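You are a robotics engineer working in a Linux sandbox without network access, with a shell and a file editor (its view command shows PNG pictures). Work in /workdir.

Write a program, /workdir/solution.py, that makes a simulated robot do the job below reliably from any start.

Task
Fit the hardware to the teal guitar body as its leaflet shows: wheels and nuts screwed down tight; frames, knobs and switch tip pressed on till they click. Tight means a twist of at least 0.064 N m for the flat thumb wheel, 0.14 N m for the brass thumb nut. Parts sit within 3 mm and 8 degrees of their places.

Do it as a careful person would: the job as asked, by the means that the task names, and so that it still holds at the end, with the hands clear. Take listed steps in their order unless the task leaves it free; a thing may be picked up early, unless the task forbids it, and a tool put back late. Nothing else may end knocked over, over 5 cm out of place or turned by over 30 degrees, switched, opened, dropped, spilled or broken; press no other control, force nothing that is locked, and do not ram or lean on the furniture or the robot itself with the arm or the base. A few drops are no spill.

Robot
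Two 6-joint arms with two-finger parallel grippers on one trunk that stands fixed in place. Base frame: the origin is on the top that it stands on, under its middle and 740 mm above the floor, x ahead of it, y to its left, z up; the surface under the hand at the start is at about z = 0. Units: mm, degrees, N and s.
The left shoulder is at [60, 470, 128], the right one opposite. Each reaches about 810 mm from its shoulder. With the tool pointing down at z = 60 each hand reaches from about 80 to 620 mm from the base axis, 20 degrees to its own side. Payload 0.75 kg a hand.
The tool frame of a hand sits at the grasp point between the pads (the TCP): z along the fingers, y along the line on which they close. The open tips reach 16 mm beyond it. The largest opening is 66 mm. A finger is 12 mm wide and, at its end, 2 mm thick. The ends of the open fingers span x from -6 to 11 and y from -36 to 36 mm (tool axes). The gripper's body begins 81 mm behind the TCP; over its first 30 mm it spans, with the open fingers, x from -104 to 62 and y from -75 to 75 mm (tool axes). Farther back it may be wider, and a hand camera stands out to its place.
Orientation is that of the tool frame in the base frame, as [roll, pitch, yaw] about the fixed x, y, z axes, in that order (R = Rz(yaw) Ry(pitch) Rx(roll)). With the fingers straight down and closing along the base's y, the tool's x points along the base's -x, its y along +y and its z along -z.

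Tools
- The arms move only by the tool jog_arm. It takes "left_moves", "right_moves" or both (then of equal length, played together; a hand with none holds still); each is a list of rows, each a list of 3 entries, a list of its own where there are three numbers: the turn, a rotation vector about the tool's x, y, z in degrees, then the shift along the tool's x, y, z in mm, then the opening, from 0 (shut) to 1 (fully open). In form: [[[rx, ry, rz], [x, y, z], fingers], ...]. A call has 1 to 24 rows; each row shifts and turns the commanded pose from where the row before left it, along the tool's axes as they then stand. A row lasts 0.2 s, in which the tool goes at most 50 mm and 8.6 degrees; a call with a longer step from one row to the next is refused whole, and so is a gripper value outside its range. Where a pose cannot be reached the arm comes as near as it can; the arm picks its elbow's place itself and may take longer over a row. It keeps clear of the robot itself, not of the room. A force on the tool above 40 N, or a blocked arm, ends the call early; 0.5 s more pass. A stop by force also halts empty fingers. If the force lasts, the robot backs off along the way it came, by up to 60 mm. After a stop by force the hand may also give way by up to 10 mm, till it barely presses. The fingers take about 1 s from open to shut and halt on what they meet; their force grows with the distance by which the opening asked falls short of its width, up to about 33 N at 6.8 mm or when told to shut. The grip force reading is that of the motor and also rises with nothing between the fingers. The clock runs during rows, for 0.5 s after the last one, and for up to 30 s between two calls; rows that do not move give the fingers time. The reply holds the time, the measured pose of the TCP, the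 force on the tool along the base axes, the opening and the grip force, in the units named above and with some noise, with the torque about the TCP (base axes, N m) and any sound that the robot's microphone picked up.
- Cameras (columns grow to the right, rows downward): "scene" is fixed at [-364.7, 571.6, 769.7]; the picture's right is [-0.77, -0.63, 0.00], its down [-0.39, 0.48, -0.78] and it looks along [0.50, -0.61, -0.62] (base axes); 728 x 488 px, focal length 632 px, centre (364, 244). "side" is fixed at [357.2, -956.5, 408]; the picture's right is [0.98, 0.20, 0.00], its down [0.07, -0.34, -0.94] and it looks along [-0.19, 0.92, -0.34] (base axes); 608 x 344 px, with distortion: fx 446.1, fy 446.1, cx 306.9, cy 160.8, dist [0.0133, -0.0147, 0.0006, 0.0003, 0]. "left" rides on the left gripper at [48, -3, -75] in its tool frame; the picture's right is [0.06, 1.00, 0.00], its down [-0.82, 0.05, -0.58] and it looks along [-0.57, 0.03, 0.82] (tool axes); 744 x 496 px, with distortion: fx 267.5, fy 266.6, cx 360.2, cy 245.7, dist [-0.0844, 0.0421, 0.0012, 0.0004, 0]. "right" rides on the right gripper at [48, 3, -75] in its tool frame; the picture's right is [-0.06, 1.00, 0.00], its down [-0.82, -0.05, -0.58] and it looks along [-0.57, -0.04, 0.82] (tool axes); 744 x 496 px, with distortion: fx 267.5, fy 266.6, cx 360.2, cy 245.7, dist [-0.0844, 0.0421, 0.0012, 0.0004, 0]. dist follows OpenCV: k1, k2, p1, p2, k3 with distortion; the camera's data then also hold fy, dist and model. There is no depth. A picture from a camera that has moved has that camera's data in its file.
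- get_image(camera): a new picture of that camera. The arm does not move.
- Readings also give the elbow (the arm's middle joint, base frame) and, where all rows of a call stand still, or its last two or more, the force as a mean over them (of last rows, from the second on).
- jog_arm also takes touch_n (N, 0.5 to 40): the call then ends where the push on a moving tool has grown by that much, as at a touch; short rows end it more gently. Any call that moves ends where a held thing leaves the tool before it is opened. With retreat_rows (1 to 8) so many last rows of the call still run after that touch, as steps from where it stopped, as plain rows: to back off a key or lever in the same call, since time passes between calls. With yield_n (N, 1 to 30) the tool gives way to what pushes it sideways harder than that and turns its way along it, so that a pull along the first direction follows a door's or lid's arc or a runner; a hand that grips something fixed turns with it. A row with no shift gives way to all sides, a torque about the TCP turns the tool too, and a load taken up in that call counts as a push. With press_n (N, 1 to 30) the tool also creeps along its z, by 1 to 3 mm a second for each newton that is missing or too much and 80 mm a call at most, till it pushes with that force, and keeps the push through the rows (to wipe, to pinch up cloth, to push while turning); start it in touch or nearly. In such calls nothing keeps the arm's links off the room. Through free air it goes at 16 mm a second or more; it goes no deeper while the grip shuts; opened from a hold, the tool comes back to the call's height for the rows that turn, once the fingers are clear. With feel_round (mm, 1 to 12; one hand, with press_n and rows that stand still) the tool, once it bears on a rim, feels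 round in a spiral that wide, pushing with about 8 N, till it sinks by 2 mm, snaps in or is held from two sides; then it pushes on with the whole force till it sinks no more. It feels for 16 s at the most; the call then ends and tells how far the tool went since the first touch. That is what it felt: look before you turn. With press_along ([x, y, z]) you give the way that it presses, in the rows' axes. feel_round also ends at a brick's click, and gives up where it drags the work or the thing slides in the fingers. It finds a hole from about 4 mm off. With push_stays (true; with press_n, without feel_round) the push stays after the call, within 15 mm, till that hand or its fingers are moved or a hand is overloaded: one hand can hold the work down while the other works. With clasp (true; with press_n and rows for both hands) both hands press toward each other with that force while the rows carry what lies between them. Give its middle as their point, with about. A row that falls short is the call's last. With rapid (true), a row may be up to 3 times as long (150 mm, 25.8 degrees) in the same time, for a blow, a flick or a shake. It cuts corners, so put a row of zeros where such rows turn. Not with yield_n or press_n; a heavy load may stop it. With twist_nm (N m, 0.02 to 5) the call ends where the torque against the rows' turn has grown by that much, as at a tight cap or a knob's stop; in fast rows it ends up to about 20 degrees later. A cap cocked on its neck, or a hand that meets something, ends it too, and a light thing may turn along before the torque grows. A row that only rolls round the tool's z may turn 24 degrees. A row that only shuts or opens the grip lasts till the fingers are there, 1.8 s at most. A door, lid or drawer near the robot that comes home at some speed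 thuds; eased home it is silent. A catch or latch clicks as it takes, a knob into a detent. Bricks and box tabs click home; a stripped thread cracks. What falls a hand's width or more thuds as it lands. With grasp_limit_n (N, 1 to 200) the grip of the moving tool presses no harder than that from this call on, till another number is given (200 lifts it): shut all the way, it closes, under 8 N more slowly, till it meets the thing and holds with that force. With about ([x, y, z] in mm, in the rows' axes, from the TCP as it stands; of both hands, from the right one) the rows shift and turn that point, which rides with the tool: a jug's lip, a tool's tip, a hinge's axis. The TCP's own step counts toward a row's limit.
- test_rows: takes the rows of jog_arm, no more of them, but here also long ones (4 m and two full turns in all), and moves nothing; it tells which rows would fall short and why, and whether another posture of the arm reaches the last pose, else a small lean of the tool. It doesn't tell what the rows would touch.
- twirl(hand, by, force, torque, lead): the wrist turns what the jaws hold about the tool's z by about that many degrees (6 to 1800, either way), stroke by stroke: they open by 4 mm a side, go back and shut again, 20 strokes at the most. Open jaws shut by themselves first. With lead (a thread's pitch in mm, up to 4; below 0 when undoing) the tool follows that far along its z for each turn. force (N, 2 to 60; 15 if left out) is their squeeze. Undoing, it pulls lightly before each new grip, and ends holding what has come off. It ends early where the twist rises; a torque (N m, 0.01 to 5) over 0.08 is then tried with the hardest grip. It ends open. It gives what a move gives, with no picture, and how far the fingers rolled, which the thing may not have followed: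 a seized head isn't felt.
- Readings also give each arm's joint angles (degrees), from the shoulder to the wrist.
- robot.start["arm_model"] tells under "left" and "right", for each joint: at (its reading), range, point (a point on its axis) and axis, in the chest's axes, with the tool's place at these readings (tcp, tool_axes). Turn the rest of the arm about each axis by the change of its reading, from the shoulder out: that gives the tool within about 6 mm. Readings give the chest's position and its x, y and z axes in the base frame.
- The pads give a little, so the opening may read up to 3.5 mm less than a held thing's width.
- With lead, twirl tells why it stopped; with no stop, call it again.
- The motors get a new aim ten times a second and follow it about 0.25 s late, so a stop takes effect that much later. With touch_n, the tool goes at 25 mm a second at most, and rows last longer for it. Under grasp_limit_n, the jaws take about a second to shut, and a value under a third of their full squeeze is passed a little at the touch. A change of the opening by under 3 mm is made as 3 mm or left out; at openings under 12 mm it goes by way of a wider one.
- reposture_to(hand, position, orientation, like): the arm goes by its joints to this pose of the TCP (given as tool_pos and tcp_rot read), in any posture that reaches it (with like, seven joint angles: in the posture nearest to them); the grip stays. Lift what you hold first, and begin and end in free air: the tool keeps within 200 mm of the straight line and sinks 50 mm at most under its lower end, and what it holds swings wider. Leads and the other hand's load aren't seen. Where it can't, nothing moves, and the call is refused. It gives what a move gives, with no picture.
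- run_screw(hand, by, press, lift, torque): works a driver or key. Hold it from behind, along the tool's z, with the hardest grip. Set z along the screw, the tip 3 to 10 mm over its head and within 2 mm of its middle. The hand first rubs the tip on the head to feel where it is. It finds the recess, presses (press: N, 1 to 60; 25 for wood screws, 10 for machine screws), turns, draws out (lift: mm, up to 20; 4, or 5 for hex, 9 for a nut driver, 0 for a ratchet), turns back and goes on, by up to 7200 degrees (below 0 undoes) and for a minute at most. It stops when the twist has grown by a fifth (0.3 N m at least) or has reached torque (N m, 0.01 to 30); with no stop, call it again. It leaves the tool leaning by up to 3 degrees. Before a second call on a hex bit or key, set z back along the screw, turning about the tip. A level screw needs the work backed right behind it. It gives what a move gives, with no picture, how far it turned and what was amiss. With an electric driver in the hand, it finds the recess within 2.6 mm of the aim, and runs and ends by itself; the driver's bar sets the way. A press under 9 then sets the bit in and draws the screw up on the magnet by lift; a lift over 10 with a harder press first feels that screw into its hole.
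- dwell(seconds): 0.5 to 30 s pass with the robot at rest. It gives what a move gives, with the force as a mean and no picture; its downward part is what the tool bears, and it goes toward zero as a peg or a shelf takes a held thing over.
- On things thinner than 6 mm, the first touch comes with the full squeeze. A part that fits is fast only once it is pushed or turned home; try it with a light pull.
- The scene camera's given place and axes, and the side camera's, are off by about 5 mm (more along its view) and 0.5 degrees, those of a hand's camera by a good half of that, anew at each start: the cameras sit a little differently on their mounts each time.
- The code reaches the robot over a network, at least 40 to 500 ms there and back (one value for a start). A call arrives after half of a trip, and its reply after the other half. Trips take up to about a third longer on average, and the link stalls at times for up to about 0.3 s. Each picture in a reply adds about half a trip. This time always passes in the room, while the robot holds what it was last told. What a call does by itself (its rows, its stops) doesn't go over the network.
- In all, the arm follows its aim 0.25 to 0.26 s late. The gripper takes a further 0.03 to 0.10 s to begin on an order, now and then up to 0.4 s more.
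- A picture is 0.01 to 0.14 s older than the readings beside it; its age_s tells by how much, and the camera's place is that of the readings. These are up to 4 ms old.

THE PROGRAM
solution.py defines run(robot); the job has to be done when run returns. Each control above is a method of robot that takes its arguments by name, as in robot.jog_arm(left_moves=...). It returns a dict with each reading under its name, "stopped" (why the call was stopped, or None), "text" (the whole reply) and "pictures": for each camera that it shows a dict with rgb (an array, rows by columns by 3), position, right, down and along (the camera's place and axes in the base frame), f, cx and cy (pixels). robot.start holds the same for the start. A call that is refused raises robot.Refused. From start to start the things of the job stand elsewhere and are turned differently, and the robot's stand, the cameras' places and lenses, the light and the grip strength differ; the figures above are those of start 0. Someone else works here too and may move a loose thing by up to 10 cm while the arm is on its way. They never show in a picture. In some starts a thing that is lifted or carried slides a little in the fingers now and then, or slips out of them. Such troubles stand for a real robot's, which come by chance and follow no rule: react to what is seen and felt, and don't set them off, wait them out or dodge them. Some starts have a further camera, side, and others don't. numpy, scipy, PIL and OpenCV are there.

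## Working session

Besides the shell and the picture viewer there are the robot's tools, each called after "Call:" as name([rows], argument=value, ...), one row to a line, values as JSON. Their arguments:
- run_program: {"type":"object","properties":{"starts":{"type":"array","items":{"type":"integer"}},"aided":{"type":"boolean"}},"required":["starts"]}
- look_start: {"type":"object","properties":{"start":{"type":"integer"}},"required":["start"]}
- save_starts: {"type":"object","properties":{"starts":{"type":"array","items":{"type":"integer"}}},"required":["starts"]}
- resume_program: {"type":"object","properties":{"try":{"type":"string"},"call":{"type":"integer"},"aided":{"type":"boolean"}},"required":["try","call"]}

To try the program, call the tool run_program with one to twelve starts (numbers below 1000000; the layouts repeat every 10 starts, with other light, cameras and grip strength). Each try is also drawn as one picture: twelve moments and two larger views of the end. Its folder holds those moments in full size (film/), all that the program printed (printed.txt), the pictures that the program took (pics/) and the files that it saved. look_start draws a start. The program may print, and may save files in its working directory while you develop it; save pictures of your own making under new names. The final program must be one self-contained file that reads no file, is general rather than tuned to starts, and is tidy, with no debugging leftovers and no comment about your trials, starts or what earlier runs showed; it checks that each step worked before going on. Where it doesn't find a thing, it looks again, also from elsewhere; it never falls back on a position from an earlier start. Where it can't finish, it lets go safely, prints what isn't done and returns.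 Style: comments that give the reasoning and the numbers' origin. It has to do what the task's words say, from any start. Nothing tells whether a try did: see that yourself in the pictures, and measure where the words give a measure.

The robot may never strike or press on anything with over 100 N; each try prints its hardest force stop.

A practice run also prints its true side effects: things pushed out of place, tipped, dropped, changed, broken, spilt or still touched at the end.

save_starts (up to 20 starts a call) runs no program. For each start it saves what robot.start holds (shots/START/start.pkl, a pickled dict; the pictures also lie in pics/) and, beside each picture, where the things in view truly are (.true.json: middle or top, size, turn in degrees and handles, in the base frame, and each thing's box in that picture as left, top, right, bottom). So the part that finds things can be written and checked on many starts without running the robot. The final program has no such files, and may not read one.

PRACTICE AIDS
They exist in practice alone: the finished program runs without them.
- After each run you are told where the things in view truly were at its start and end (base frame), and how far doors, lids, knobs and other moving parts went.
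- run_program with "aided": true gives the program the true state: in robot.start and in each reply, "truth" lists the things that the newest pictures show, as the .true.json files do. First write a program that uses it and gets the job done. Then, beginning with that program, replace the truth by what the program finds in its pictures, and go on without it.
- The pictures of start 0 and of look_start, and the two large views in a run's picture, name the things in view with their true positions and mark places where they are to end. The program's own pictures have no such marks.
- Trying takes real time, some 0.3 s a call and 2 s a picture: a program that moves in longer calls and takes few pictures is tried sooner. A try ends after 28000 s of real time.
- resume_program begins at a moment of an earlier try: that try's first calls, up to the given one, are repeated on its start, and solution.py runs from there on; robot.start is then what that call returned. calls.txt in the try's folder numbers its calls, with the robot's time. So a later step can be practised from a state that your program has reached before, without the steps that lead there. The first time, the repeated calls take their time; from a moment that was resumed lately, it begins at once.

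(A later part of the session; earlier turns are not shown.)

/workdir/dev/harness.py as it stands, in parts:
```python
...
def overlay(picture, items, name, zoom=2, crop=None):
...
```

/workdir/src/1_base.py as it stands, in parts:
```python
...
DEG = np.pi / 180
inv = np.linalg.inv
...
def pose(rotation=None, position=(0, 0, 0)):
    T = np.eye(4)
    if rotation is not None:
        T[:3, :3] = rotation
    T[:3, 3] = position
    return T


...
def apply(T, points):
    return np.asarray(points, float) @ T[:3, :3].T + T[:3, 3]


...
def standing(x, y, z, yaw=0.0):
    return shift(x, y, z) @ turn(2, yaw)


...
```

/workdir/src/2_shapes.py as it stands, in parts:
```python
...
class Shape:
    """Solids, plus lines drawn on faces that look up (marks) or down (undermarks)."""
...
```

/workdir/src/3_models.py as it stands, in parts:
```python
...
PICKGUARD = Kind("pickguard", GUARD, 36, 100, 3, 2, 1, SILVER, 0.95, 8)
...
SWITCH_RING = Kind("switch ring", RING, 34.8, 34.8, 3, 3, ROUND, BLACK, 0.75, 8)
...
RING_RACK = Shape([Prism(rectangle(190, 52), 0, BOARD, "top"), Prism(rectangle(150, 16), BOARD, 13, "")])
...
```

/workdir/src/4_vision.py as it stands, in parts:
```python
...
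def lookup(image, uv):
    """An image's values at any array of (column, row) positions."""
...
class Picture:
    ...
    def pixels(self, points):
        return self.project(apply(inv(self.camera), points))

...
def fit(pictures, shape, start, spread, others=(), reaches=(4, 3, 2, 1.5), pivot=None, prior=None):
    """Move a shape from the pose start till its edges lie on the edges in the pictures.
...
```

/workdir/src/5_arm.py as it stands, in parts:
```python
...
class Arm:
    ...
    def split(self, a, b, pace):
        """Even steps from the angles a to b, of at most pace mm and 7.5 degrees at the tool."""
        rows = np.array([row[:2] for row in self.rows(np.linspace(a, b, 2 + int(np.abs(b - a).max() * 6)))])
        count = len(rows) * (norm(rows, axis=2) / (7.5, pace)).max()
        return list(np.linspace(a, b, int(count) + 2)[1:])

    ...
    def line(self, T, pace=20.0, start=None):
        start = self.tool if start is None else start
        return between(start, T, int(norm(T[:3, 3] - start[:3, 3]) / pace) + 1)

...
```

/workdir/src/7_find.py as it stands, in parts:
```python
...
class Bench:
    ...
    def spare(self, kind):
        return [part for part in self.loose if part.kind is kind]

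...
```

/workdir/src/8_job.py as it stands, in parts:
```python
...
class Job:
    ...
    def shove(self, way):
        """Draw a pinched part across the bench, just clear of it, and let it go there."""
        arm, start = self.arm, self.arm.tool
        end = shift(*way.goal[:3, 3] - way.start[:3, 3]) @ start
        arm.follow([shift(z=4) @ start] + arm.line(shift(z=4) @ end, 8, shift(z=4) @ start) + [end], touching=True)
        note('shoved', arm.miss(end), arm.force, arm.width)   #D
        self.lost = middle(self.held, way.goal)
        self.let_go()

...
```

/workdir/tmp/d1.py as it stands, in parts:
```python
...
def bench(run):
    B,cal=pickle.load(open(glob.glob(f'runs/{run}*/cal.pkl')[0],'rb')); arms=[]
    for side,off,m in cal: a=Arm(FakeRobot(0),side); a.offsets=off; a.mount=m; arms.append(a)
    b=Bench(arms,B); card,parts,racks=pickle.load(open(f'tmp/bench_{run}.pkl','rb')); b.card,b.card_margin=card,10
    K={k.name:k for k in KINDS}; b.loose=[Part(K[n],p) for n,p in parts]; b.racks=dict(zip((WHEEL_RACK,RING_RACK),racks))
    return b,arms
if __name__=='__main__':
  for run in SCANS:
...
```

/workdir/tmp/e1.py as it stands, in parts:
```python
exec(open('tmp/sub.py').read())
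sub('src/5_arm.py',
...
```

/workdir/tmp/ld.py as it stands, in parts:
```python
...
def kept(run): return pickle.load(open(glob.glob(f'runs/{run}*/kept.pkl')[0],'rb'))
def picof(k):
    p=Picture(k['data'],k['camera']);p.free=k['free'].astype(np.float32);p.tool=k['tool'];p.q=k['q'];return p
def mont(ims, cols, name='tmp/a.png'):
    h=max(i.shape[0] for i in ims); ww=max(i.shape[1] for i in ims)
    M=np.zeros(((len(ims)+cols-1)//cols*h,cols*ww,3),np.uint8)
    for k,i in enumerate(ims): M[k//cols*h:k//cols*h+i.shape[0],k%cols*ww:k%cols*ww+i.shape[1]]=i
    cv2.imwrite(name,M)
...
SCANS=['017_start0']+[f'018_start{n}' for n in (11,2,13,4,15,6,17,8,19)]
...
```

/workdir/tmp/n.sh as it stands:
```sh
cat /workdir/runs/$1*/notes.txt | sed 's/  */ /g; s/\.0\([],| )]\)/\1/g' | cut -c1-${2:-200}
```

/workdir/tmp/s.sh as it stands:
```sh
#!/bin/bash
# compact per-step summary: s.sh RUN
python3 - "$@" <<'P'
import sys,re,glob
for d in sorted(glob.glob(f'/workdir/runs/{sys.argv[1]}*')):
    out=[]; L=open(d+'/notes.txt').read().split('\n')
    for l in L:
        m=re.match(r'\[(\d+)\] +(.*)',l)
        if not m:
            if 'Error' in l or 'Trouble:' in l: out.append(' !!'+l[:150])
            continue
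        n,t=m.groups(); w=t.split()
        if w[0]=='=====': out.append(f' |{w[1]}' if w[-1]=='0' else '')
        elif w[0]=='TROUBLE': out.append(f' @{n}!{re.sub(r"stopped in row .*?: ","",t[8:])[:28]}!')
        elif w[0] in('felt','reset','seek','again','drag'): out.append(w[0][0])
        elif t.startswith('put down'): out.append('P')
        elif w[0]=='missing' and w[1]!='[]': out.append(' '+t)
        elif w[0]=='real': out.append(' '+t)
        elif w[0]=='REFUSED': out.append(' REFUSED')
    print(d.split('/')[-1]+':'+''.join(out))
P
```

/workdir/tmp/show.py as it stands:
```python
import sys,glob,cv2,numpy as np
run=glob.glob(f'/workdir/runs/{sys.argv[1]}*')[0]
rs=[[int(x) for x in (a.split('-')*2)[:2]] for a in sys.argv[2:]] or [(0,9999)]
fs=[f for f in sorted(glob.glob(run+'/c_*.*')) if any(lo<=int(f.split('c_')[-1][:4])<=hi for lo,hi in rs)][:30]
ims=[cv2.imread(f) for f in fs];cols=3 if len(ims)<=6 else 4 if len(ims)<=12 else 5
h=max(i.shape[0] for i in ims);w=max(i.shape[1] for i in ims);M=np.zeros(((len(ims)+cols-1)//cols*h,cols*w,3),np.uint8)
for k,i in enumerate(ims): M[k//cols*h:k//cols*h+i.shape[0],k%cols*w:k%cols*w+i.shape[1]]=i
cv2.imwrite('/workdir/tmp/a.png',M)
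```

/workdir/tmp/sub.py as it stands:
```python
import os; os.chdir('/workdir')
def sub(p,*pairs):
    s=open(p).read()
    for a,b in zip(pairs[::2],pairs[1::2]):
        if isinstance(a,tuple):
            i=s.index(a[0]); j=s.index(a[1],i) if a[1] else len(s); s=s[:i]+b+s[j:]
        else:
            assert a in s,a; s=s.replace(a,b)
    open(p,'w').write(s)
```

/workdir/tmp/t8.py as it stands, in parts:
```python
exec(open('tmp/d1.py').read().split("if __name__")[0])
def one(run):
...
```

Call:
run_program(starts=[1,4,7], aided=true)

```text
start 1: the program ran to its end; ended at 2127 s after 1445 calls; force stops 0; side effects: none; picture: runs/021_start1/film.png
truly, at the start (base frame, mm): silver pickup middle [317.0, 229.0, 17.0], turned -28.0 degrees; black pickup middle [203.0, 268.0, 17.0], turned -9.0 degrees; silver bridge middle [135.0, -21.0, 7.0], turned 168.0 degrees; black tailpiece middle [255.0, -274.0, 6.0], turned -74.0 degrees; black switch ring middle [450.0, 240.0, 16.0], turned -90.0 degrees; white pickguard middle [449.0, 345.0, 16.0], turned -90.0 degrees; cream pickup frame middle [558.0, 315.0, 5.0], turned 170.0 degrees; cream pickup frame middle [294.0, 336.0, 5.0], turned -142.0 degrees; flat thumb wheel middle [355.0, -311.0, 15.0], turned -92.0 degrees; brass thumb nut middle [544.0, -247.0, 6.0], turned -36.0 degrees; flat thumb wheel middle [410.0, -313.0, 15.0], turned -92.0 degrees; brass thumb nut middle [72.0, -254.0, 6.0], turned 99.0 degrees; gold guitar knob middle [604.0, -350.0, 8.0], turned -155.0 degrees; gold guitar knob middle [47.0, -192.0, 8.0], turned -124.0 degrees; black guitar knob middle [133.0, -267.0, 8.0], turned -155.0 degrees; black guitar knob middle [521.0, -364.0, 8.0], turned -93.0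 degrees
truly, at the end (base frame, mm): silver pickup middle [338.0, 25.0, 41.0], turned 90.0 degrees; black pickup middle [337.0, -61.0, 41.0], turned -90.0 degrees; silver bridge middle [337.0, -108.0, 59.0], turned -90.0 degrees; black tailpiece middle [336.0, -156.0, 51.0], turned 89.0 degrees; black switch ring middle [429.0, 94.0, 44.0], turned -89.0 degrees; white pickguard middle [262.0, 40.0, 51.0], turned -91.0 degrees; cream pickup frame middle [337.0, -61.0, 47.0], turned -90.0 degrees; cream pickup frame middle [338.0, 25.0, 47.0], turned -90.0 degrees; flat thumb wheel middle [374.0, -107.0, 49.0], turned -69.0 degrees; brass thumb nut middle [378.0, -155.0, 63.0], turned 81.0 degrees; flat thumb wheel middle [300.0, -106.0, 49.0], turned -51.0 degrees; brass thumb nut middle [296.0, -154.0, 63.0], turned -8.0 degrees; gold guitar knob middle [604.0, -350.0, 8.0], turned -155.0 degrees; gold guitar knob middle [47.0, -192.0, 8.0], turned -124.0 degrees; black guitar knob middle [133.0, -267.0, 8.0], turned -155.0 degrees; black guitar knob middle [230.0, -145.0, 52.0], turned -64.0 degrees
Stopped at the black knob: it is not between the fingers.
Not fitted: black knob, gold knob, gold knob

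start 4: the program ran to its end; ended at 1324 s after 990 calls; force stops 0; side effects: none; picture: runs/021_start4/film.png
truly, at the start (base frame, mm): silver pickup middle [112.0, 203.0, 17.0], turned 78.0 degrees; black pickup middle [263.0, 373.0, 17.0], turned -59.0 degrees; silver bridge middle [294.0, -290.0, 7.0], turned -63.0 degrees; black tailpiece middle [552.0, -360.0, 6.0], turned 5.0 degrees; black switch ring middle [479.0, 267.0, 16.0], turned -116.0 degrees; white pickguard middle [524.0, 362.0, 16.0], turned -116.0 degrees; cream pickup frame middle [354.0, 309.0, 5.0], turned 6.0 degrees; cream pickup frame middle [218.0, 280.0, 5.0], turned 65.0 degrees; flat thumb wheel middle [381.0, -333.0, 15.0], turned -91.0 degrees; brass thumb nut middle [206.0, -387.0, 6.0], turned 111.0 degrees; flat thumb wheel middle [436.0, -333.0, 15.0], turned -91.0 degrees; brass thumb nut middle [437.0, -433.0, 12.0], turned 139.0 degrees; gold guitar knob middle [118.0, -204.0, 8.0], turned 89.0 degrees; gold guitar knob middle [45.0, -307.0, 8.0], turned 28.0 degrees; black guitar knob middle [312.0, -416.0, 8.0], turned 13.0 degrees; black guitar knob middle [152.0, -317.0, 8.0], turned 23.0 degrees
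truly, at the end (base frame, mm): silver pickup middle [338.0, 25.0, 41.0], turned -91.0 degrees; black pickup middle [336.0, -61.0, 41.0], turned 90.0 degrees; silver bridge middle [335.0, -108.0, 59.0], turned -91.0 degrees; black tailpiece middle [335.0, -156.0, 51.0], turned 89.0 degrees; black switch ring middle [428.0, 94.0, 44.0], turned -87.0 degrees; white pickguard middle [262.0, 40.0, 51.0], turned -92.0 degrees; cream pickup frame middle [336.0, -62.0, 47.0], turned -89.0 degrees; cream pickup frame middle [338.0, 24.0, 47.0], turned 89.0 degrees; flat thumb wheel middle [373.0, -108.0, 49.0], turned -70.0 degrees; brass thumb nut middle [376.0, -156.0, 63.0], turned 106.0 degrees; flat thumb wheel middle [299.0, -107.0, 49.0], turned -53.0 degrees; brass thumb nut middle [294.0, -155.0, 63.0], turned 120.0 degrees; gold guitar knob middle [247.0, -50.0, 52.0], turned 164.0 degrees; gold guitar knob middle [226.0, -96.0, 52.0], turned 76.0 degrees; black guitar knob middle [228.0, -145.0, 52.0], turned 56.0 degrees; black guitar knob middle [252.0, -190.0, 52.0], turned 22.0 degrees

start 7: the program ran to its end; ended at 1463 s after 885 calls; force stops 0; side effects: none; picture: runs/021_start7/film.png
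truly, at the start (base frame, mm): silver pickup middle [244.0, 285.0, 17.0], turned -107.0 degrees; black pickup middle [29.0, 142.0, 17.0], turned -146.0 degrees; silver bridge middle [254.0, -284.0, 7.0], turned -100.0 degrees; black tailpiece middle [256.0, -332.0, 6.0], turned -89.0 degrees; black switch ring middle [453.0, 262.0, 16.0], turned -96.0 degrees; white pickguard middle [463.0, 366.0, 16.0], turned -96.0 degrees; cream pickup frame middle [352.0, 229.0, 5.0], turned -86.0 degrees; cream pickup frame middle [336.0, 323.0, 5.0], turned -174.0 degrees; flat thumb wheel middle [377.0, -333.0, 15.0], turned -80.0 degrees; brass thumb nut middle [72.0, -223.0, 6.0], turned 127.0 degrees; flat thumb wheel middle [432.0, -324.0, 15.0], turned -80.0 degrees; brass thumb nut middle [423.0, -446.0, 12.0], turned -120.0 degrees; gold guitar knob middle [546.0, -351.0, 8.0], turned -14.0 degrees; gold guitar knob middle [268.0, -444.0, 8.0], turned -33.0 degrees; black guitar knob middle [151.0, -120.0, 8.0], turned 11.0 degrees; black guitar knob middle [189.0, -380.0, 8.0], turned -100.0 degrees
truly, at the end (base frame, mm): silver pickup middle [338.0, 24.0, 41.0], turned -92.0 degrees; black pickup middle [335.0, -61.0, 41.0], turned 90.0 degrees; silver bridge middle [334.0, -108.0, 59.0], turned -91.0 degrees; black tailpiece middle [333.0, -156.0, 51.0], turned -91.0 degrees; black switch ring middle [429.0, 93.0, 44.0], turned -123.0 degrees; white pickguard middle [516.0, 166.0, 2.0], turned -90.0 degrees; cream pickup frame middle [335.0, -61.0, 47.0], turned 91.0 degrees; cream pickup frame middle [337.0, 25.0, 47.0], turned -92.0 degrees; flat thumb wheel middle [371.0, -108.0, 49.0], turned -70.0 degrees; brass thumb nut middle [374.0, -156.0, 63.0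], turned -176.0 degrees; flat thumb wheel middle [297.0, -106.0, 49.0], turned -57.0 degrees; brass thumb nut middle [292.0, -154.0, 63.0], turned -72.0 degrees; gold guitar knob middle [546.0, -351.0, 8.0], turned -14.0 degrees; gold guitar knob middle [268.0, -444.0, 8.0], turned -33.0 degrees; black guitar knob middle [151.0, -120.0, 8.0], turned 11.0 degrees; black guitar knob middle [189.0, -380.0, 8.0], turned -100.0 degrees
Stopped at the pickguard: it lies where no hand can take it.
Not fitted: pickguard, switch tip, black knob, black knob, gold knob, gold knob
```

```bash
cd /workdir; tmp/s.sh 021 | cut -c1-900; tmp/n.sh 021_start7 190 | awk '/===== 11/{f=1} f' | grep -v cand | head -60
```

```text
021_start1: @186!it did not go onto its place!aaa @450!the held thing left the tool!ss @543!the hand has no clear way!PsaaaaPaaaaaa @951!the hand has no clear way!P @965!the grip does not suit the p!ssssss @1222!it is not between the finger!s @1250!it is not between the finger!s @1278!it is not between the finger!s @1308!it is not between the finger!s @1336!it is not between the finger!ss @1384!it is not between the finger!s @1412!it is not between the finger!s @1440!it is not between the finger! real 1250 cpu 144
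021_start4: @195!it did not go onto its place!aaaassaaaaaaaaP @842!it has turned in the fingers!f real 877 cpu 63
021_start7:ssaaaaaarfaaaPaa @774!the hand met something on it! @788!the guitar is not where it w!P @805!it has turned in the fingers!ss @872!it lies where no hand can ta! @874!it lies where no hand can ta! @876!it lies where no hand can ta! @878!it lies where no hand can ta! @880!it lies where no hand can ta! @882!it lies where no hand can ta! @883!it lies where no hand can ta! @884!it lies where no hand can ta! real 908 cpu 67
[854] ===== 11 pickguard 
[855] plan pickguard left 0.3 (461.8 370 13.8|0.2 -0.4 -4.9) tool (461.5 367 28|0.4 0.2 -94.9) fit 
[857] spot (8.51 -11.82 -7.63|0.03 0.01 1.64) z 6 0.32 154 T[516, 166] yaw -90 tilt 180 z [0, 3]
[872] rack (534.3 273.2 0.4|-0 0.3 85.5) 0.3 1
[872] rack (485.3 279.3 0.3|-0 0.1 88.6) 0.36 3
[872] rack (511.7 300.7 0.7|-1.4 -0.3 87.9) 0.95 1
[872] seek pickguard ['(511.9 171.5 -0.3|0.1 0.4 -6.9)'] T[516, 166] yaw -90 tilt 180 z [0, 3]
[872] TROUBLE it lies where no hand can take it
[874] ===== 11 pickguard 
[874] TROUBLE it lies where no hand can take it
[876] ===== 11 pickguard 
[876] TROUBLE it lies where no hand can take it
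[878] ===== 11 pickguard 
[878] TROUBLE it lies where no hand can take it
[880] ===== 11 pickguard 
[880] TROUBLE it lies where no hand can take it
[882] ===== 11 pickguard 
[882] TROUBLE it lies where no hand can take it
[883] ===== 11 pickguard 
[883] TROUBLE it lies where no hand can take it
[884] ===== 11 pickguard 
[884] TROUBLE it lies where no hand can take it
[885] real 908 cpu 67
```

```bash
cd /workdir && python3 - <<'E'
exec(open('tmp/sub.py').read())
sub('tmp/s.sh',"""out.append(f' |{w[1]}' if w[-1]=='0' else '')""","""out.append(f' |{w[1]}' if w[1]!=cur else ''); cur=w[1]""","out=[];","out=[]; cur=None;","'again','drag'","'shoved'","out.append(w[0][0])","out.append({'felt':'f','reset':'r','seek':'s','shoved':'V'}[w[0]])")
E
cat > tmp/r.sh <<'E'
#!/bin/bash
# r.sh RUN from to [width] : notes between calls
cd /workdir; tmp/n.sh $1 ${4:-170} | awk -F'[][]' -v a=$2 -v b=$3 '$2>=a && $2<=b' | grep -vE "\] (cand|rack) "
E
chmod +x tmp/r.sh; tmp/s.sh 021 | cut -c1-900; tmp/r.sh 021_start7 745 857
```

```text
021_start1: |0 |1 @186!it did not go onto its place! |2 |3 |4 |5 |6 @450!the held thing left the tool!s |7Vs @543!the hand has no clear way! |8Ps |9P |10 |11 |12 @951!the hand has no clear way!P @965!the grip does not suit the p! |13 |14ssssss @1222!it is not between the finger!s @1250!it is not between the finger!s @1278!it is not between the finger!s @1308!it is not between the finger!s @1336!it is not between the finger!ss @1384!it is not between the finger!s @1412!it is not between the finger!s @1440!it is not between the finger! real 1250 cpu 144
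021_start4: |0 |1 @195!it did not go onto its place! |2 |3 |4 |5 |6sVs |7 |8 |9 |10 |11 |12P @842!it has turned in the fingers! |13 |14 |15 |16f real 877 cpu 63
021_start7: |0s |1Vs |2 |3 |4 |5 |6 |7 |8rf |9P |10 @774!the hand met something on it! @788!the guitar is not where it w!P @805!it has turned in the fingers!s |11s @872!it lies where no hand can ta! @874!it lies where no hand can ta! @876!it lies where no hand can ta! @878!it lies where no hand can ta! @880!it lies where no hand can ta! @882!it lies where no hand can ta! @883!it lies where no hand can ta! @884!it lies where no hand can ta! real 908 cpu 67
[752] tight -44 [0.17, 0.14, 0.16, 0.12, 0.21, 0.18, 0.21, 0.26, 0.3, 0.33, 0.34, 0.41] 16.8 x 3.2 T[374, -156] yaw -176 tilt 0 z [57, 69]
[755] ===== 10 switch ring 
[756] plan switch ring left 0.1 (451.8 265.2 13.9|0 -0 -0) tool (454.3 263.7 30.3|0 -0 -30) fit 
[759] spot (0.55 -0.27 -0.49|0.07 -0.02 0.00) z 13.4 1.21 73 T[453, 262] yaw -96 tilt 0 z [14, 17]
[761] spot (0.09 0.03 -0.21|0.17 -0.01 -0.00) z 13.1 1.17 73 T[453, 262] yaw -96 tilt 0 z [14, 17]
[765] at grip [0.34 0.72 0.26]
[766] shut 31.6 [-0.34 1.37 -1.4 ]
[769] in hand (0.96 -0.00 0.52|0.04 -0.49 0.00) 0.41 59 w 31.6
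[769] body (1.52 0.89 -1.51|0.21 -0.20 0.30) 0.63 78
[771] in hand (1.04 -0.03 0.41|0.15 -0.68 0.00) 0.42 118 w 31.6
[771] body (-0.15 -0.01 -0.02|0.10 0.03 -0.06) 0.55 77
[773] in hand (1.03 0.03 0.25|0.17 -0.20 -0.00) 0.41 177 w 31.6
[773] body (0.31 0.22 0.17|-0.05 0.02 -0.02) 0.58 69
[774] TROUBLE the hand met something on its way down
[776] ===== 10 switch ring held 
[778] in hand (0.34 0.01 -4.09|0.37 17.37 -0.05) 0.67 54 w 31.6
[778] body (-0.10 -0.07 -1.93|-0.19 -0.28 0.06) 0.65 82
[780] in hand (0.98 -0.16 -5.26|0.73 19.42 -0.20) 0.59 106 w 31.6
[780] body (1.26 0.61 0.30|-0.09 0.16 -0.65) 0.51 61
[782] in hand (-0.30 0.14 -0.74|0.06 0.25 -0.00) 0.32 174 w 31.6
[782] body (-0.28 -0.76 -0.09|-0.09 -0.15 0.50) 0.25 55
[785] find body (308 -115.7 36.7|-0.6 2.6 31.8) 0.14
[788] find body (336.6 -59.3 40.6|0.1 0.2 -0.5) 0.73
[788] TROUBLE the guitar is not where it was
[790] ===== 10 switch ring held 
[792] in hand (-7.98 -0.01 7.51|0.12 32.24 -0.04) 0.58 55 w 31.3
[792] body (-0.12 0.87 -1.83|-0.17 -0.24 0.34) 0.58 103
[794] in hand (-0.51 -0.03 -0.37|0.01 0.51 0.00) 0.25 114 w 31.3
[794] body (0.87 0.09 0.71|-0.20 0.02 -0.55) 0.59 70
[795] in hand (5.00 -0.03 -8.70|0.11 25.72 -0.07) 0.43 54 w 31.3
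[797] in hand (-5.42 -0.03 6.60|0.59 11.71 -0.36) 0.83 48 w 31.3
[802] lower 4.2 [ 2.03 -2.8 14.62] [-0.49 -0.43 11.99]
[802] put down (510 240 0|0 0 -105) sunk -14.6
[805] TROUBLE it has turned in the fingers
[807] ===== 10 switch ring 
[808] plan switch ring left 0.2 (512 237.2 0|0 0 -105) tool (515 237.2 16.4|0 -0 0) fit 
[810] spot (2.98 2.97 0.21|0.03 0.01 -0.00) z 0.2 0.38 73 T[511, 233] yaw -80 tilt 1 z [16, 20]
[825] seek switch ring ['(509.2 236.5 14.3|-0 -0.1 0)'] T[511, 233] yaw -80 tilt 1 z [16, 20]
[826] plan switch ring left 0.1 (509.2 236.5 14.3|-0 -0.1 0) tool (512.2 236.5 30.7|-0 -0.1 0) fit 
[828] spot (0.56 -0.48 1.05|0.16 0.01 -0.00) z 15.3 1.02 73 T[511, 233] yaw -80 tilt 1 z [16, 20]
[830] spot (0.10 -0.10 0.57|0.18 -0.00 0.00) z 15.8 1.13 73 T[511, 233] yaw -80 tilt 1 z [16, 20]
[833] at grip [ 0.04 -0.58 -0.25]
[834] shut 33.1 [-0.08 1.15 -1.61]
[837] in hand (-0.32 -0.00 0.72|0.51 0.27 -0.00) 0.8 59 w 33.1
[837] body (-0.91 -0.17 -1.30|0.09 -0.20 0.54) 0.84 80
[839] in hand (-0.40 0.02 0.79|0.75 0.28 -0.00) 0.8 118 w 33.1
[839] body (-0.10 0.07 -0.60|-0.33 -0.09 -0.04) 0.84 79
[841] in hand (-0.44 0.03 0.87|0.80 -0.02 0.00) 0.68 177 w 33.1
[841] body (0.06 0.03 0.16|-0.21 0.00 -0.04) 0.82 84
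[845] hover [-0.29 -0.07 2.62]
[846] lower 7 [-0.34 -0.18 -3.43] [-0.4 -0.1 2.5]
[848] lower 7 [-0.51 0.63 -5.9 ] [-1.56 1.97 7.67]
[850] lower 7 [ 0.1 -0.33 -6.02] [-3.19 3.67 7.22]
[850] lowered [-0.76 0.12 -6.02] of 7.5 T[429, 93] yaw -124 tilt 2 z [42, 47]
[854] body (-0.22 0.06 -1.74|0.22 0.04 0.13) 0.9 126
[854] inspect (-0.69 0.52 1.41|-0.72 -0.91 0.00) 0.91 73 T[429, 93] yaw -123 tilt 0 z [42, 45]
[854] ===== 11 pickguard 
[855] plan pickguard left 0.3 (461.8 370 13.8|0.2 -0.4 -4.9) tool (461.5 367 28|0.4 0.2 -94.9) fit 
[857] spot (8.51 -11.82 -7.63|0.03 0.01 1.64) z 6 0.32 154 T[516, 166] yaw -90 tilt 180 z [0, 3]
```

```bash
cd /workdir && python3 tmp/show.py 021_start7 755-857; ls runs/021_start7 | head -5; grep -n "" runs/021_start7/calls.txt | sed -n 760,770p | cut -c1-150
```

```text
c_0135.jpg
c_0153.jpg
c_0155.jpg
c_0162.jpg
c_0166.jpg
760:760 1278.7 s jog_arm
761:761 1279.0 s get_image
762:762 1280.6 s jog_arm
763:763 1281.9 s jog_arm
764:764 1283.2 s jog_arm
765:765 1285.5 s jog_arm
766:766 1288.0 s jog_arm
767:767 1289.9 s jog_arm
768:768 1292.6 s jog_arm
769:769 1293.0 s get_image
770:770 1294.6 s jog_arm
```

View /workdir/tmp/a.png

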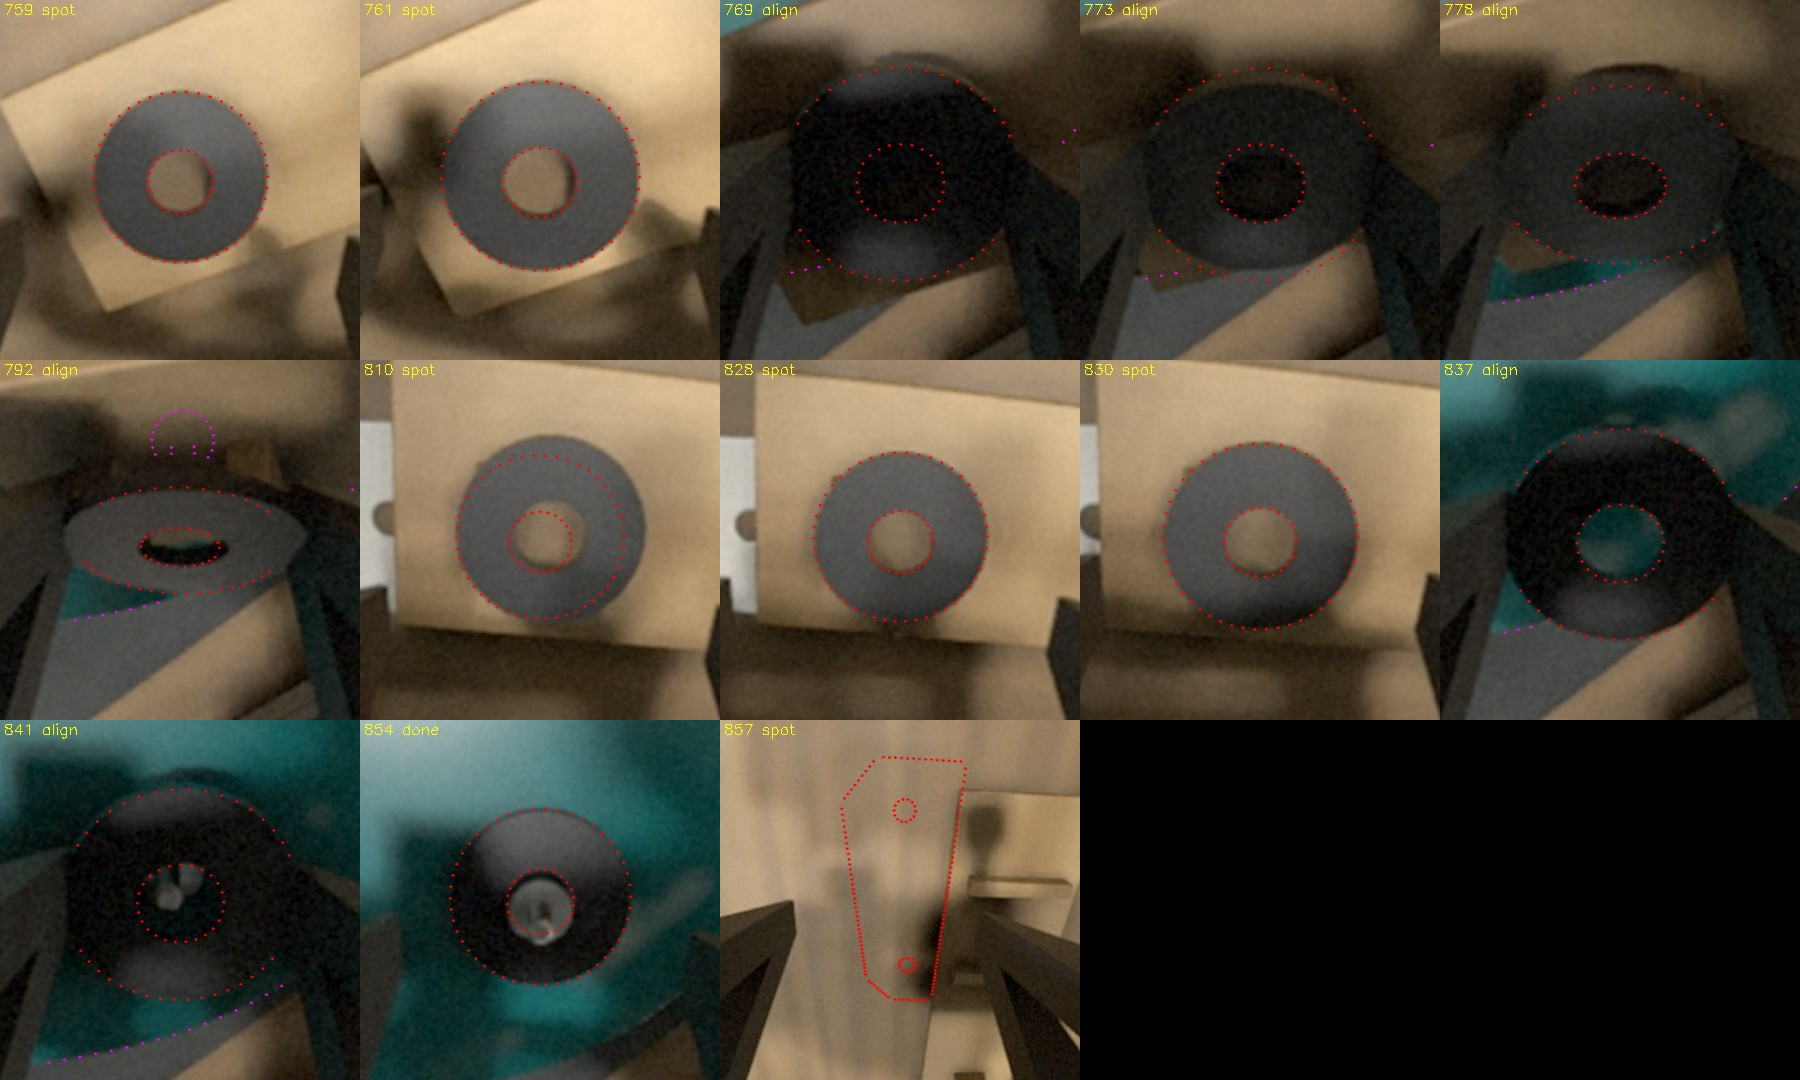

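```bash
cd /workdir && cat > tmp/d2.py <<'E'
exec(open('tmp/ld.py').read())
K=[k for k in kept('021_start7') if k['tag']=='seek' and k['n']>860]
T=standing(511.7,300.7,0,87.9*DEG); ims=[]
for k in K:
    p=picof(k); uv=p.pixels(T[None,:3,3])[0]; print(k['n'],uv,p.camera[:3,3])
    im=overlay(p,[(Shape(RING_RACK.solids[:1]),T)],'',2); u,v=(2*uv).astype(int); big=np.pad(im,((400,400),(400,400),(0,0))); ims.append(big[v+50:v+750,u+100:u+700])
mont(ims[:6],3)
E
python3 tmp/d2.py
```

```text
872 [283.16 211.22] [481.54 384.56 211.84]
872 [215.75 219.34] [390.58 420.19 201.19]
872 [224.45 225.95] [381.64 351.1  213.43]
872 [357.28 233.94] [432.56 337.65 212.58]
872 [269.17 225.  ] [429.   370.73 210.21]
```

View /workdir/tmp/a.png

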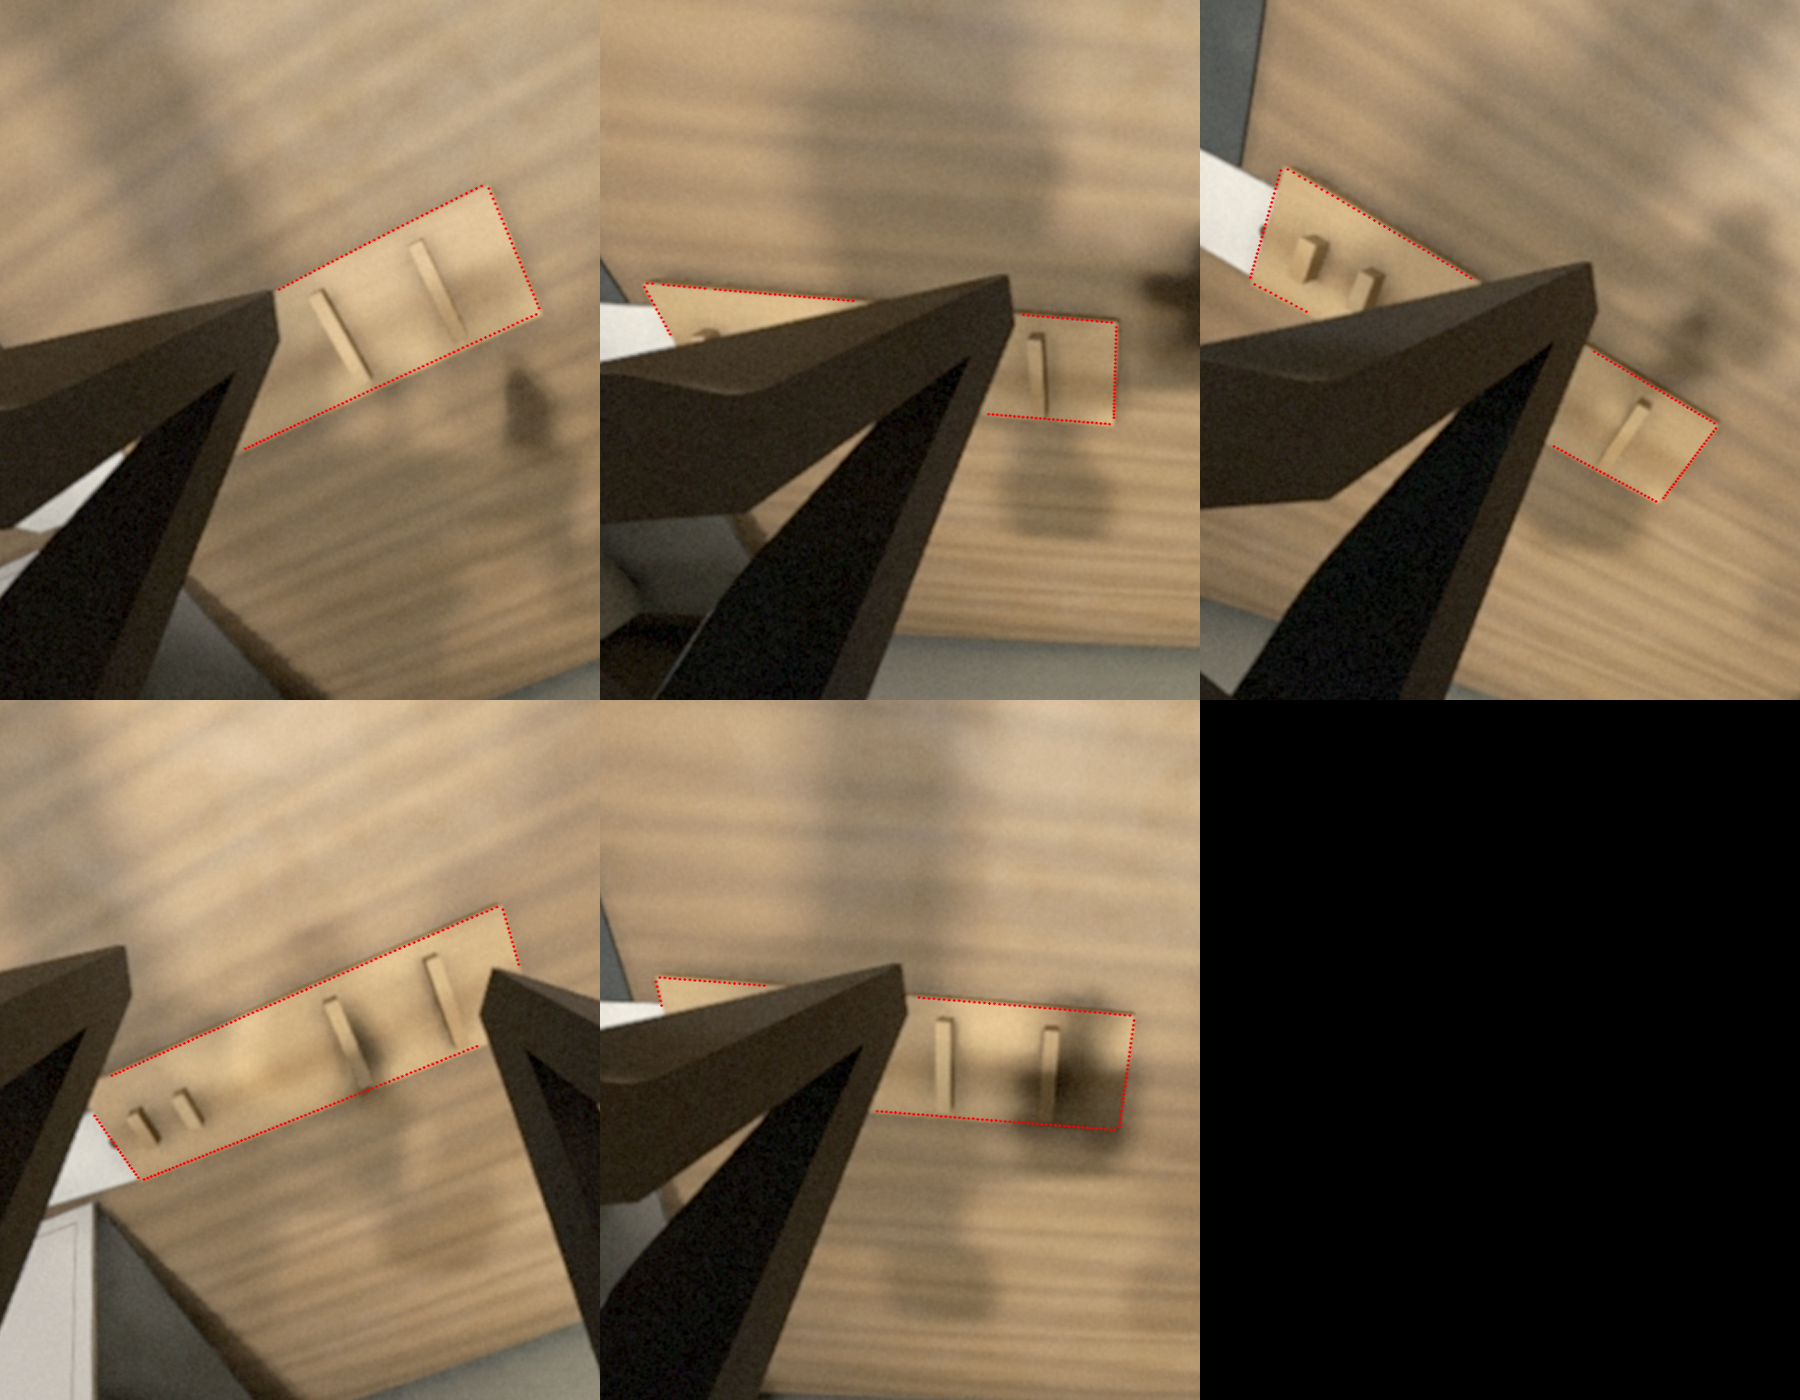

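```bash
cd /workdir && cat > tmp/d2.py <<'E'
exec(open('tmp/ld.py').read())
K=[k for k in kept('021_start7') if k['tag']=='seek' and k['n']>860]
T0=standing(511.7,300.7,0,87.9*DEG); ims=[]
for k in K[2:4]:
    p=picof(k); T=fit([p],Shape(RING_RACK.solids[:1]),T0,(5,5,.1,.001,.001,.05),reaches=(6,4,3,2)).pose
    xs,ys=np.meshgrid(np.arange(-100,100,.125),np.arange(-30,30,.125)); im=lookup(p.fine,p.pixels(apply(T,np.dstack([xs,ys,0*xs+14]))))
    im=(255*(im/255)**.7).astype(np.uint8)[:,:,::-1].copy()
    for x in range(-90,100,10): cv2.line(im,((x+100)*8,0),((x+100)*8,480),(0,0,255),1); cv2.putText(im,str(x),((x+100)*8+2,12),0,.45,(255,0,0))
    for y in range(-20,30,10): cv2.line(im,(0,(y+30)*8),(1600,(y+30)*8),(0,0,255),1)
    ims.append(im)
mont(ims,1)
exec(open('tmp/d1.py').read().split("if __name__")[0])
for run in SCANS:
    b,_=bench(run); print([np.round(apply(inv(b.racks[RING_RACK]),b.spare(k)[0].pose[:3,3]),0) for k in (SWITCH_RING,PICKGUARD)])
E
python3 tmp/d2.py
```

```text
[array([-65.,  -0.,  14.]), array([39., -1., 14.])]
[array([-66.,  -0.,  14.]), array([39., -1., 14.])]
[array([-65.,  -0.,  14.]), array([39., -1., 14.])]
[array([-66.,  -1.,  14.]), array([41., -1., 15.])]
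[array([-66.,  -1.,  14.]), array([38., -3., 13.])]
[array([-65.,  -0.,  14.]), array([40., -1., 13.])]
[array([-65.,  -0.,  14.]), array([40., -1., 14.])]
[array([-66.,  -0.,  14.]), array([39.,  0., 14.])]
[array([-66.,  -0.,  14.]), array([39., -1., 14.])]
[array([-66.,  -0.,  14.]), array([40., -2., 14.])]
```

View /workdir/tmp/a.png

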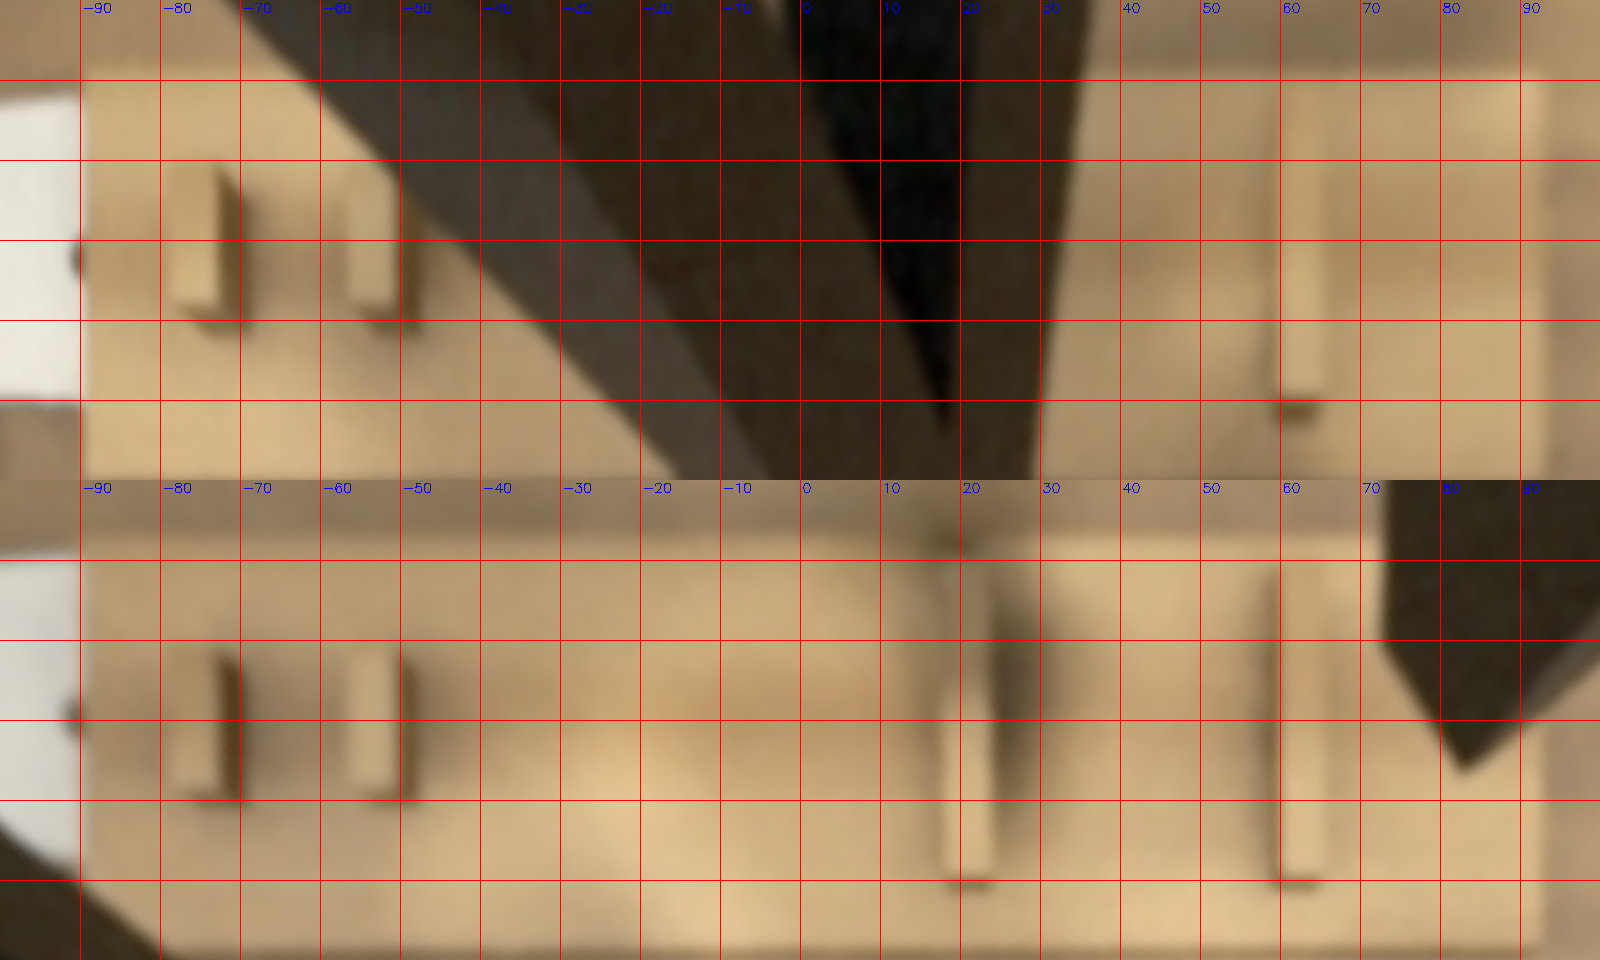

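```bash
cd /workdir && tmp/r.sh 021_start1 166 215 130 | grep -v " body "; echo; tmp/r.sh 021_start1 440 560 150 | grep -vE " body |lower |in hand"
```

```text
[166] spot (0.08 -0.45 -0.13|-0.25 -0.08 0.07) z -0.8 1.1 272 T[203, 268] yaw -9 tilt 0 z [0, 34]
[170] at grip [-0.3 0.17 -0.92]
[171] shut 37.2 [-0.13 1.21 -1.4 ]
[174] in hand (0.92 0.05 0.59|0.10 0.15 0.08) 0.75 250 w 37.2
[176] in hand (0.92 0.06 0.58|0.03 0.14 0.06) 0.71 500 w 37.2
[178] in hand (0.92 0.06 0.60|0.03 0.13 0.07) 0.72 750 w 37.2
[179] hover [-0.03 0.2 1.86]
[182] lower 7 [-10.04 0.86 -2.3 ] [0.47 5.04 3.99]
[186] lower 7 [-6.68 0.06 -2.57] [ 5.37 -4.52 11.06]
[186] lowered [-16.72 0.92 -2.57] of 17.7 T[321, -58] yaw -88 tilt 9 z [34, 80]
[186] TROUBLE it did not go onto its place
[188] ===== 1 black pickup held 
[190] in hand (0.13 -0.01 -0.08|0.20 -2.00 0.49) 0.8 249 w 37.2
[192] in hand (0.13 -0.01 -0.07|0.26 -1.95 0.51) 0.78 498 w 37.2
[194] in hand (0.13 -0.01 -0.09|0.24 -1.96 0.51) 0.78 747 w 37.2
[198] hover [ 0.42 -0.14 5.56]
[199] lower 7 [ 0.82 0.8 -2.03] [ 2.2 -3.9 2.4]
[200] lower 7 [ 0.05 0.21 -9.82] [-0.2 -1.5 1.2]
[201] lower 7 [ 0.13 0.2 -17.31] [ 1.1 -1.4 2.1]
[203] lower 7 [ 0.66 -0.33 -18.22] [ 5.56 -10.08 11.49]
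[203] lowered [ 1.66 0.89 -18.22] of 17.7 T[340, -58] yaw -89 tilt 1 z [24, 59]
[207] inspect (0.43 -0.64 -0.57|-1.67 0.36 0.24) 0.8 272 T[340, -57] yaw -90 tilt 0 z [24, 58]
[207] ===== 2 pickup frame 
[209] plan pickup frame left 1 (294.9 336.7 0|-0.1 -0.3 38.3) tool (296.7 334.3 19.2|0.3 -0.1 -51.7) fit 
[211] spot (-0.33 0.18 0.13|0.48 -0.02 0.08) z -0.4 1.05 355 T[294, 336] yaw -142 tilt 0 z [0, 9]
[213] spot (-0.30 0.08 -0.16|0.12 0.22 0.03) z -0.7 1.07 356 T[294, 336] yaw -142 tilt 0 z [0, 9]

[440] plan tailpiece right 0.2 (261.3 -273.3 -0.3|0.2 0.4 107) tool (258.5 -274 19.4|0.4 -0.2 -163) fit 
[443] spot (0.92 -1.86 -0.49|0.04 -0.01 -0.08) z -1 0.82 147 T[255, -274] yaw -74 tilt 0 z [0, 12]
[445] spot (-0.23 0.69 -0.77|-0.06 0.03 -0.17) z -1.7 0.98 146 T[255, -274] yaw -74 tilt 0 z [0, 12]
[448] at grip [ 0.07 0.18 -0.23]
[449] shut 18.2 [-0.54 -0.49 -0.68]
[450] < row 5: the held thing left the tool [cmd=meas]
[450] TROUBLE stopped in row 5 (right hand): the held thing left the tool
[454] ===== 6 tailpiece 
[470] seek tailpiece ['(260.1 -273.4 -0.2|0 0 107)'] T[253, -274] yaw -74 tilt 0 z [0, 12]
[471] plan tailpiece right 0.2 (260.1 -273.4 -0.2|0 0 107) tool (257.2 -274.3 19.5|0 -0 -163) fit 
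[474] spot (0.43 -0.37 -1.60|-0.04 0.01 -0.18) z -1.8 0.94 147 T[253, -274] yaw -74 tilt 0 z [0, 12]
[476] spot (0.06 -0.04 0.18|-0.00 0.03 -0.08) z -1.6 0.98 146 T[253, -274] yaw -74 tilt 0 z [0, 12]
[482] at grip [ 0.71 0.14 -0.15]
[483] shut 18.2 [ 0.29 -0.35 -0.93]
[492] hover [-0.57 0.86 2.23]
[499] lowered [ 0.32 -0.5 -20.59] of 20.8 T[337, -155] yaw 90 tilt 0 z [45, 57]
[503] inspect (-0.20 0.57 -0.77|-0.20 -0.34 -0.36) 0.81 146 T[337, -155] yaw 90 tilt 0 z [45, 57]
[503] ===== 7 bridge 
[504] plan bridge right 4.1 (139.8 -21.2 -0.4|0.1 -0 168.2) tool (140.4 -23.6 20.6|0 -25 105.2) shove (179.8 -1.2 -0.4|0.1 -0 168.2)
[506] spot (-1.55 -0.07 -0.84|0.48 -0.20 -0.17) z -1.7 0.76 176 T[135, -21] yaw 168 tilt 0 z [0, 14]
[508] spot (0.08 -0.15 0.44|0.02 -0.18 0.01) z -1.3 0.78 145 T[135, -21] yaw 168 tilt 0 z [0, 14]
[513] at grip [ 0.74 1.06 -1.14]
[514] shut 13 [ 1.24 1.2 -1.29]
[515] shoved [-10.73 -0.31 0.3 ] [-6. -8.6 7.4] 13.0
[533] seek bridge ['(172.1 -2.2 -0.8|0.2 -0.4 15.6)'] T[167, -3] yaw -165 tilt 0 z [0, 14]
[534] plan bridge right 1 (172.1 -2.2 -0.8|0.2 -0.4 15.6) tool (173.3 -7.2 18.7|0.4 10.2 -74.3) fit 
[536] spot (-0.04 -0.36 -0.76|0.02 0.01 -0.13) z -1.7 1.08 128 T[167, -3] yaw -165 tilt 0 z [0, 14]
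[538] spot (-0.02 0.35 -0.31|0.22 -0.00 0.06) z -2 1.05 128 T[167, -3] yaw -165 tilt 0 z [0, 14]
[541] at grip [-0.02 0.2 0.79]
[542] shut 13 [0.15 0.51 0.3 ]
[543] TROUBLE the hand has no clear way
[545] ===== 7 bridge held 
[554] hover [ 1.28 -1.11 2.8 ]
[559] lowered [ -0.26 -0.1 -15.46] of 12.9 T[338, -107] yaw -90 tilt 0 z [52, 66]
```

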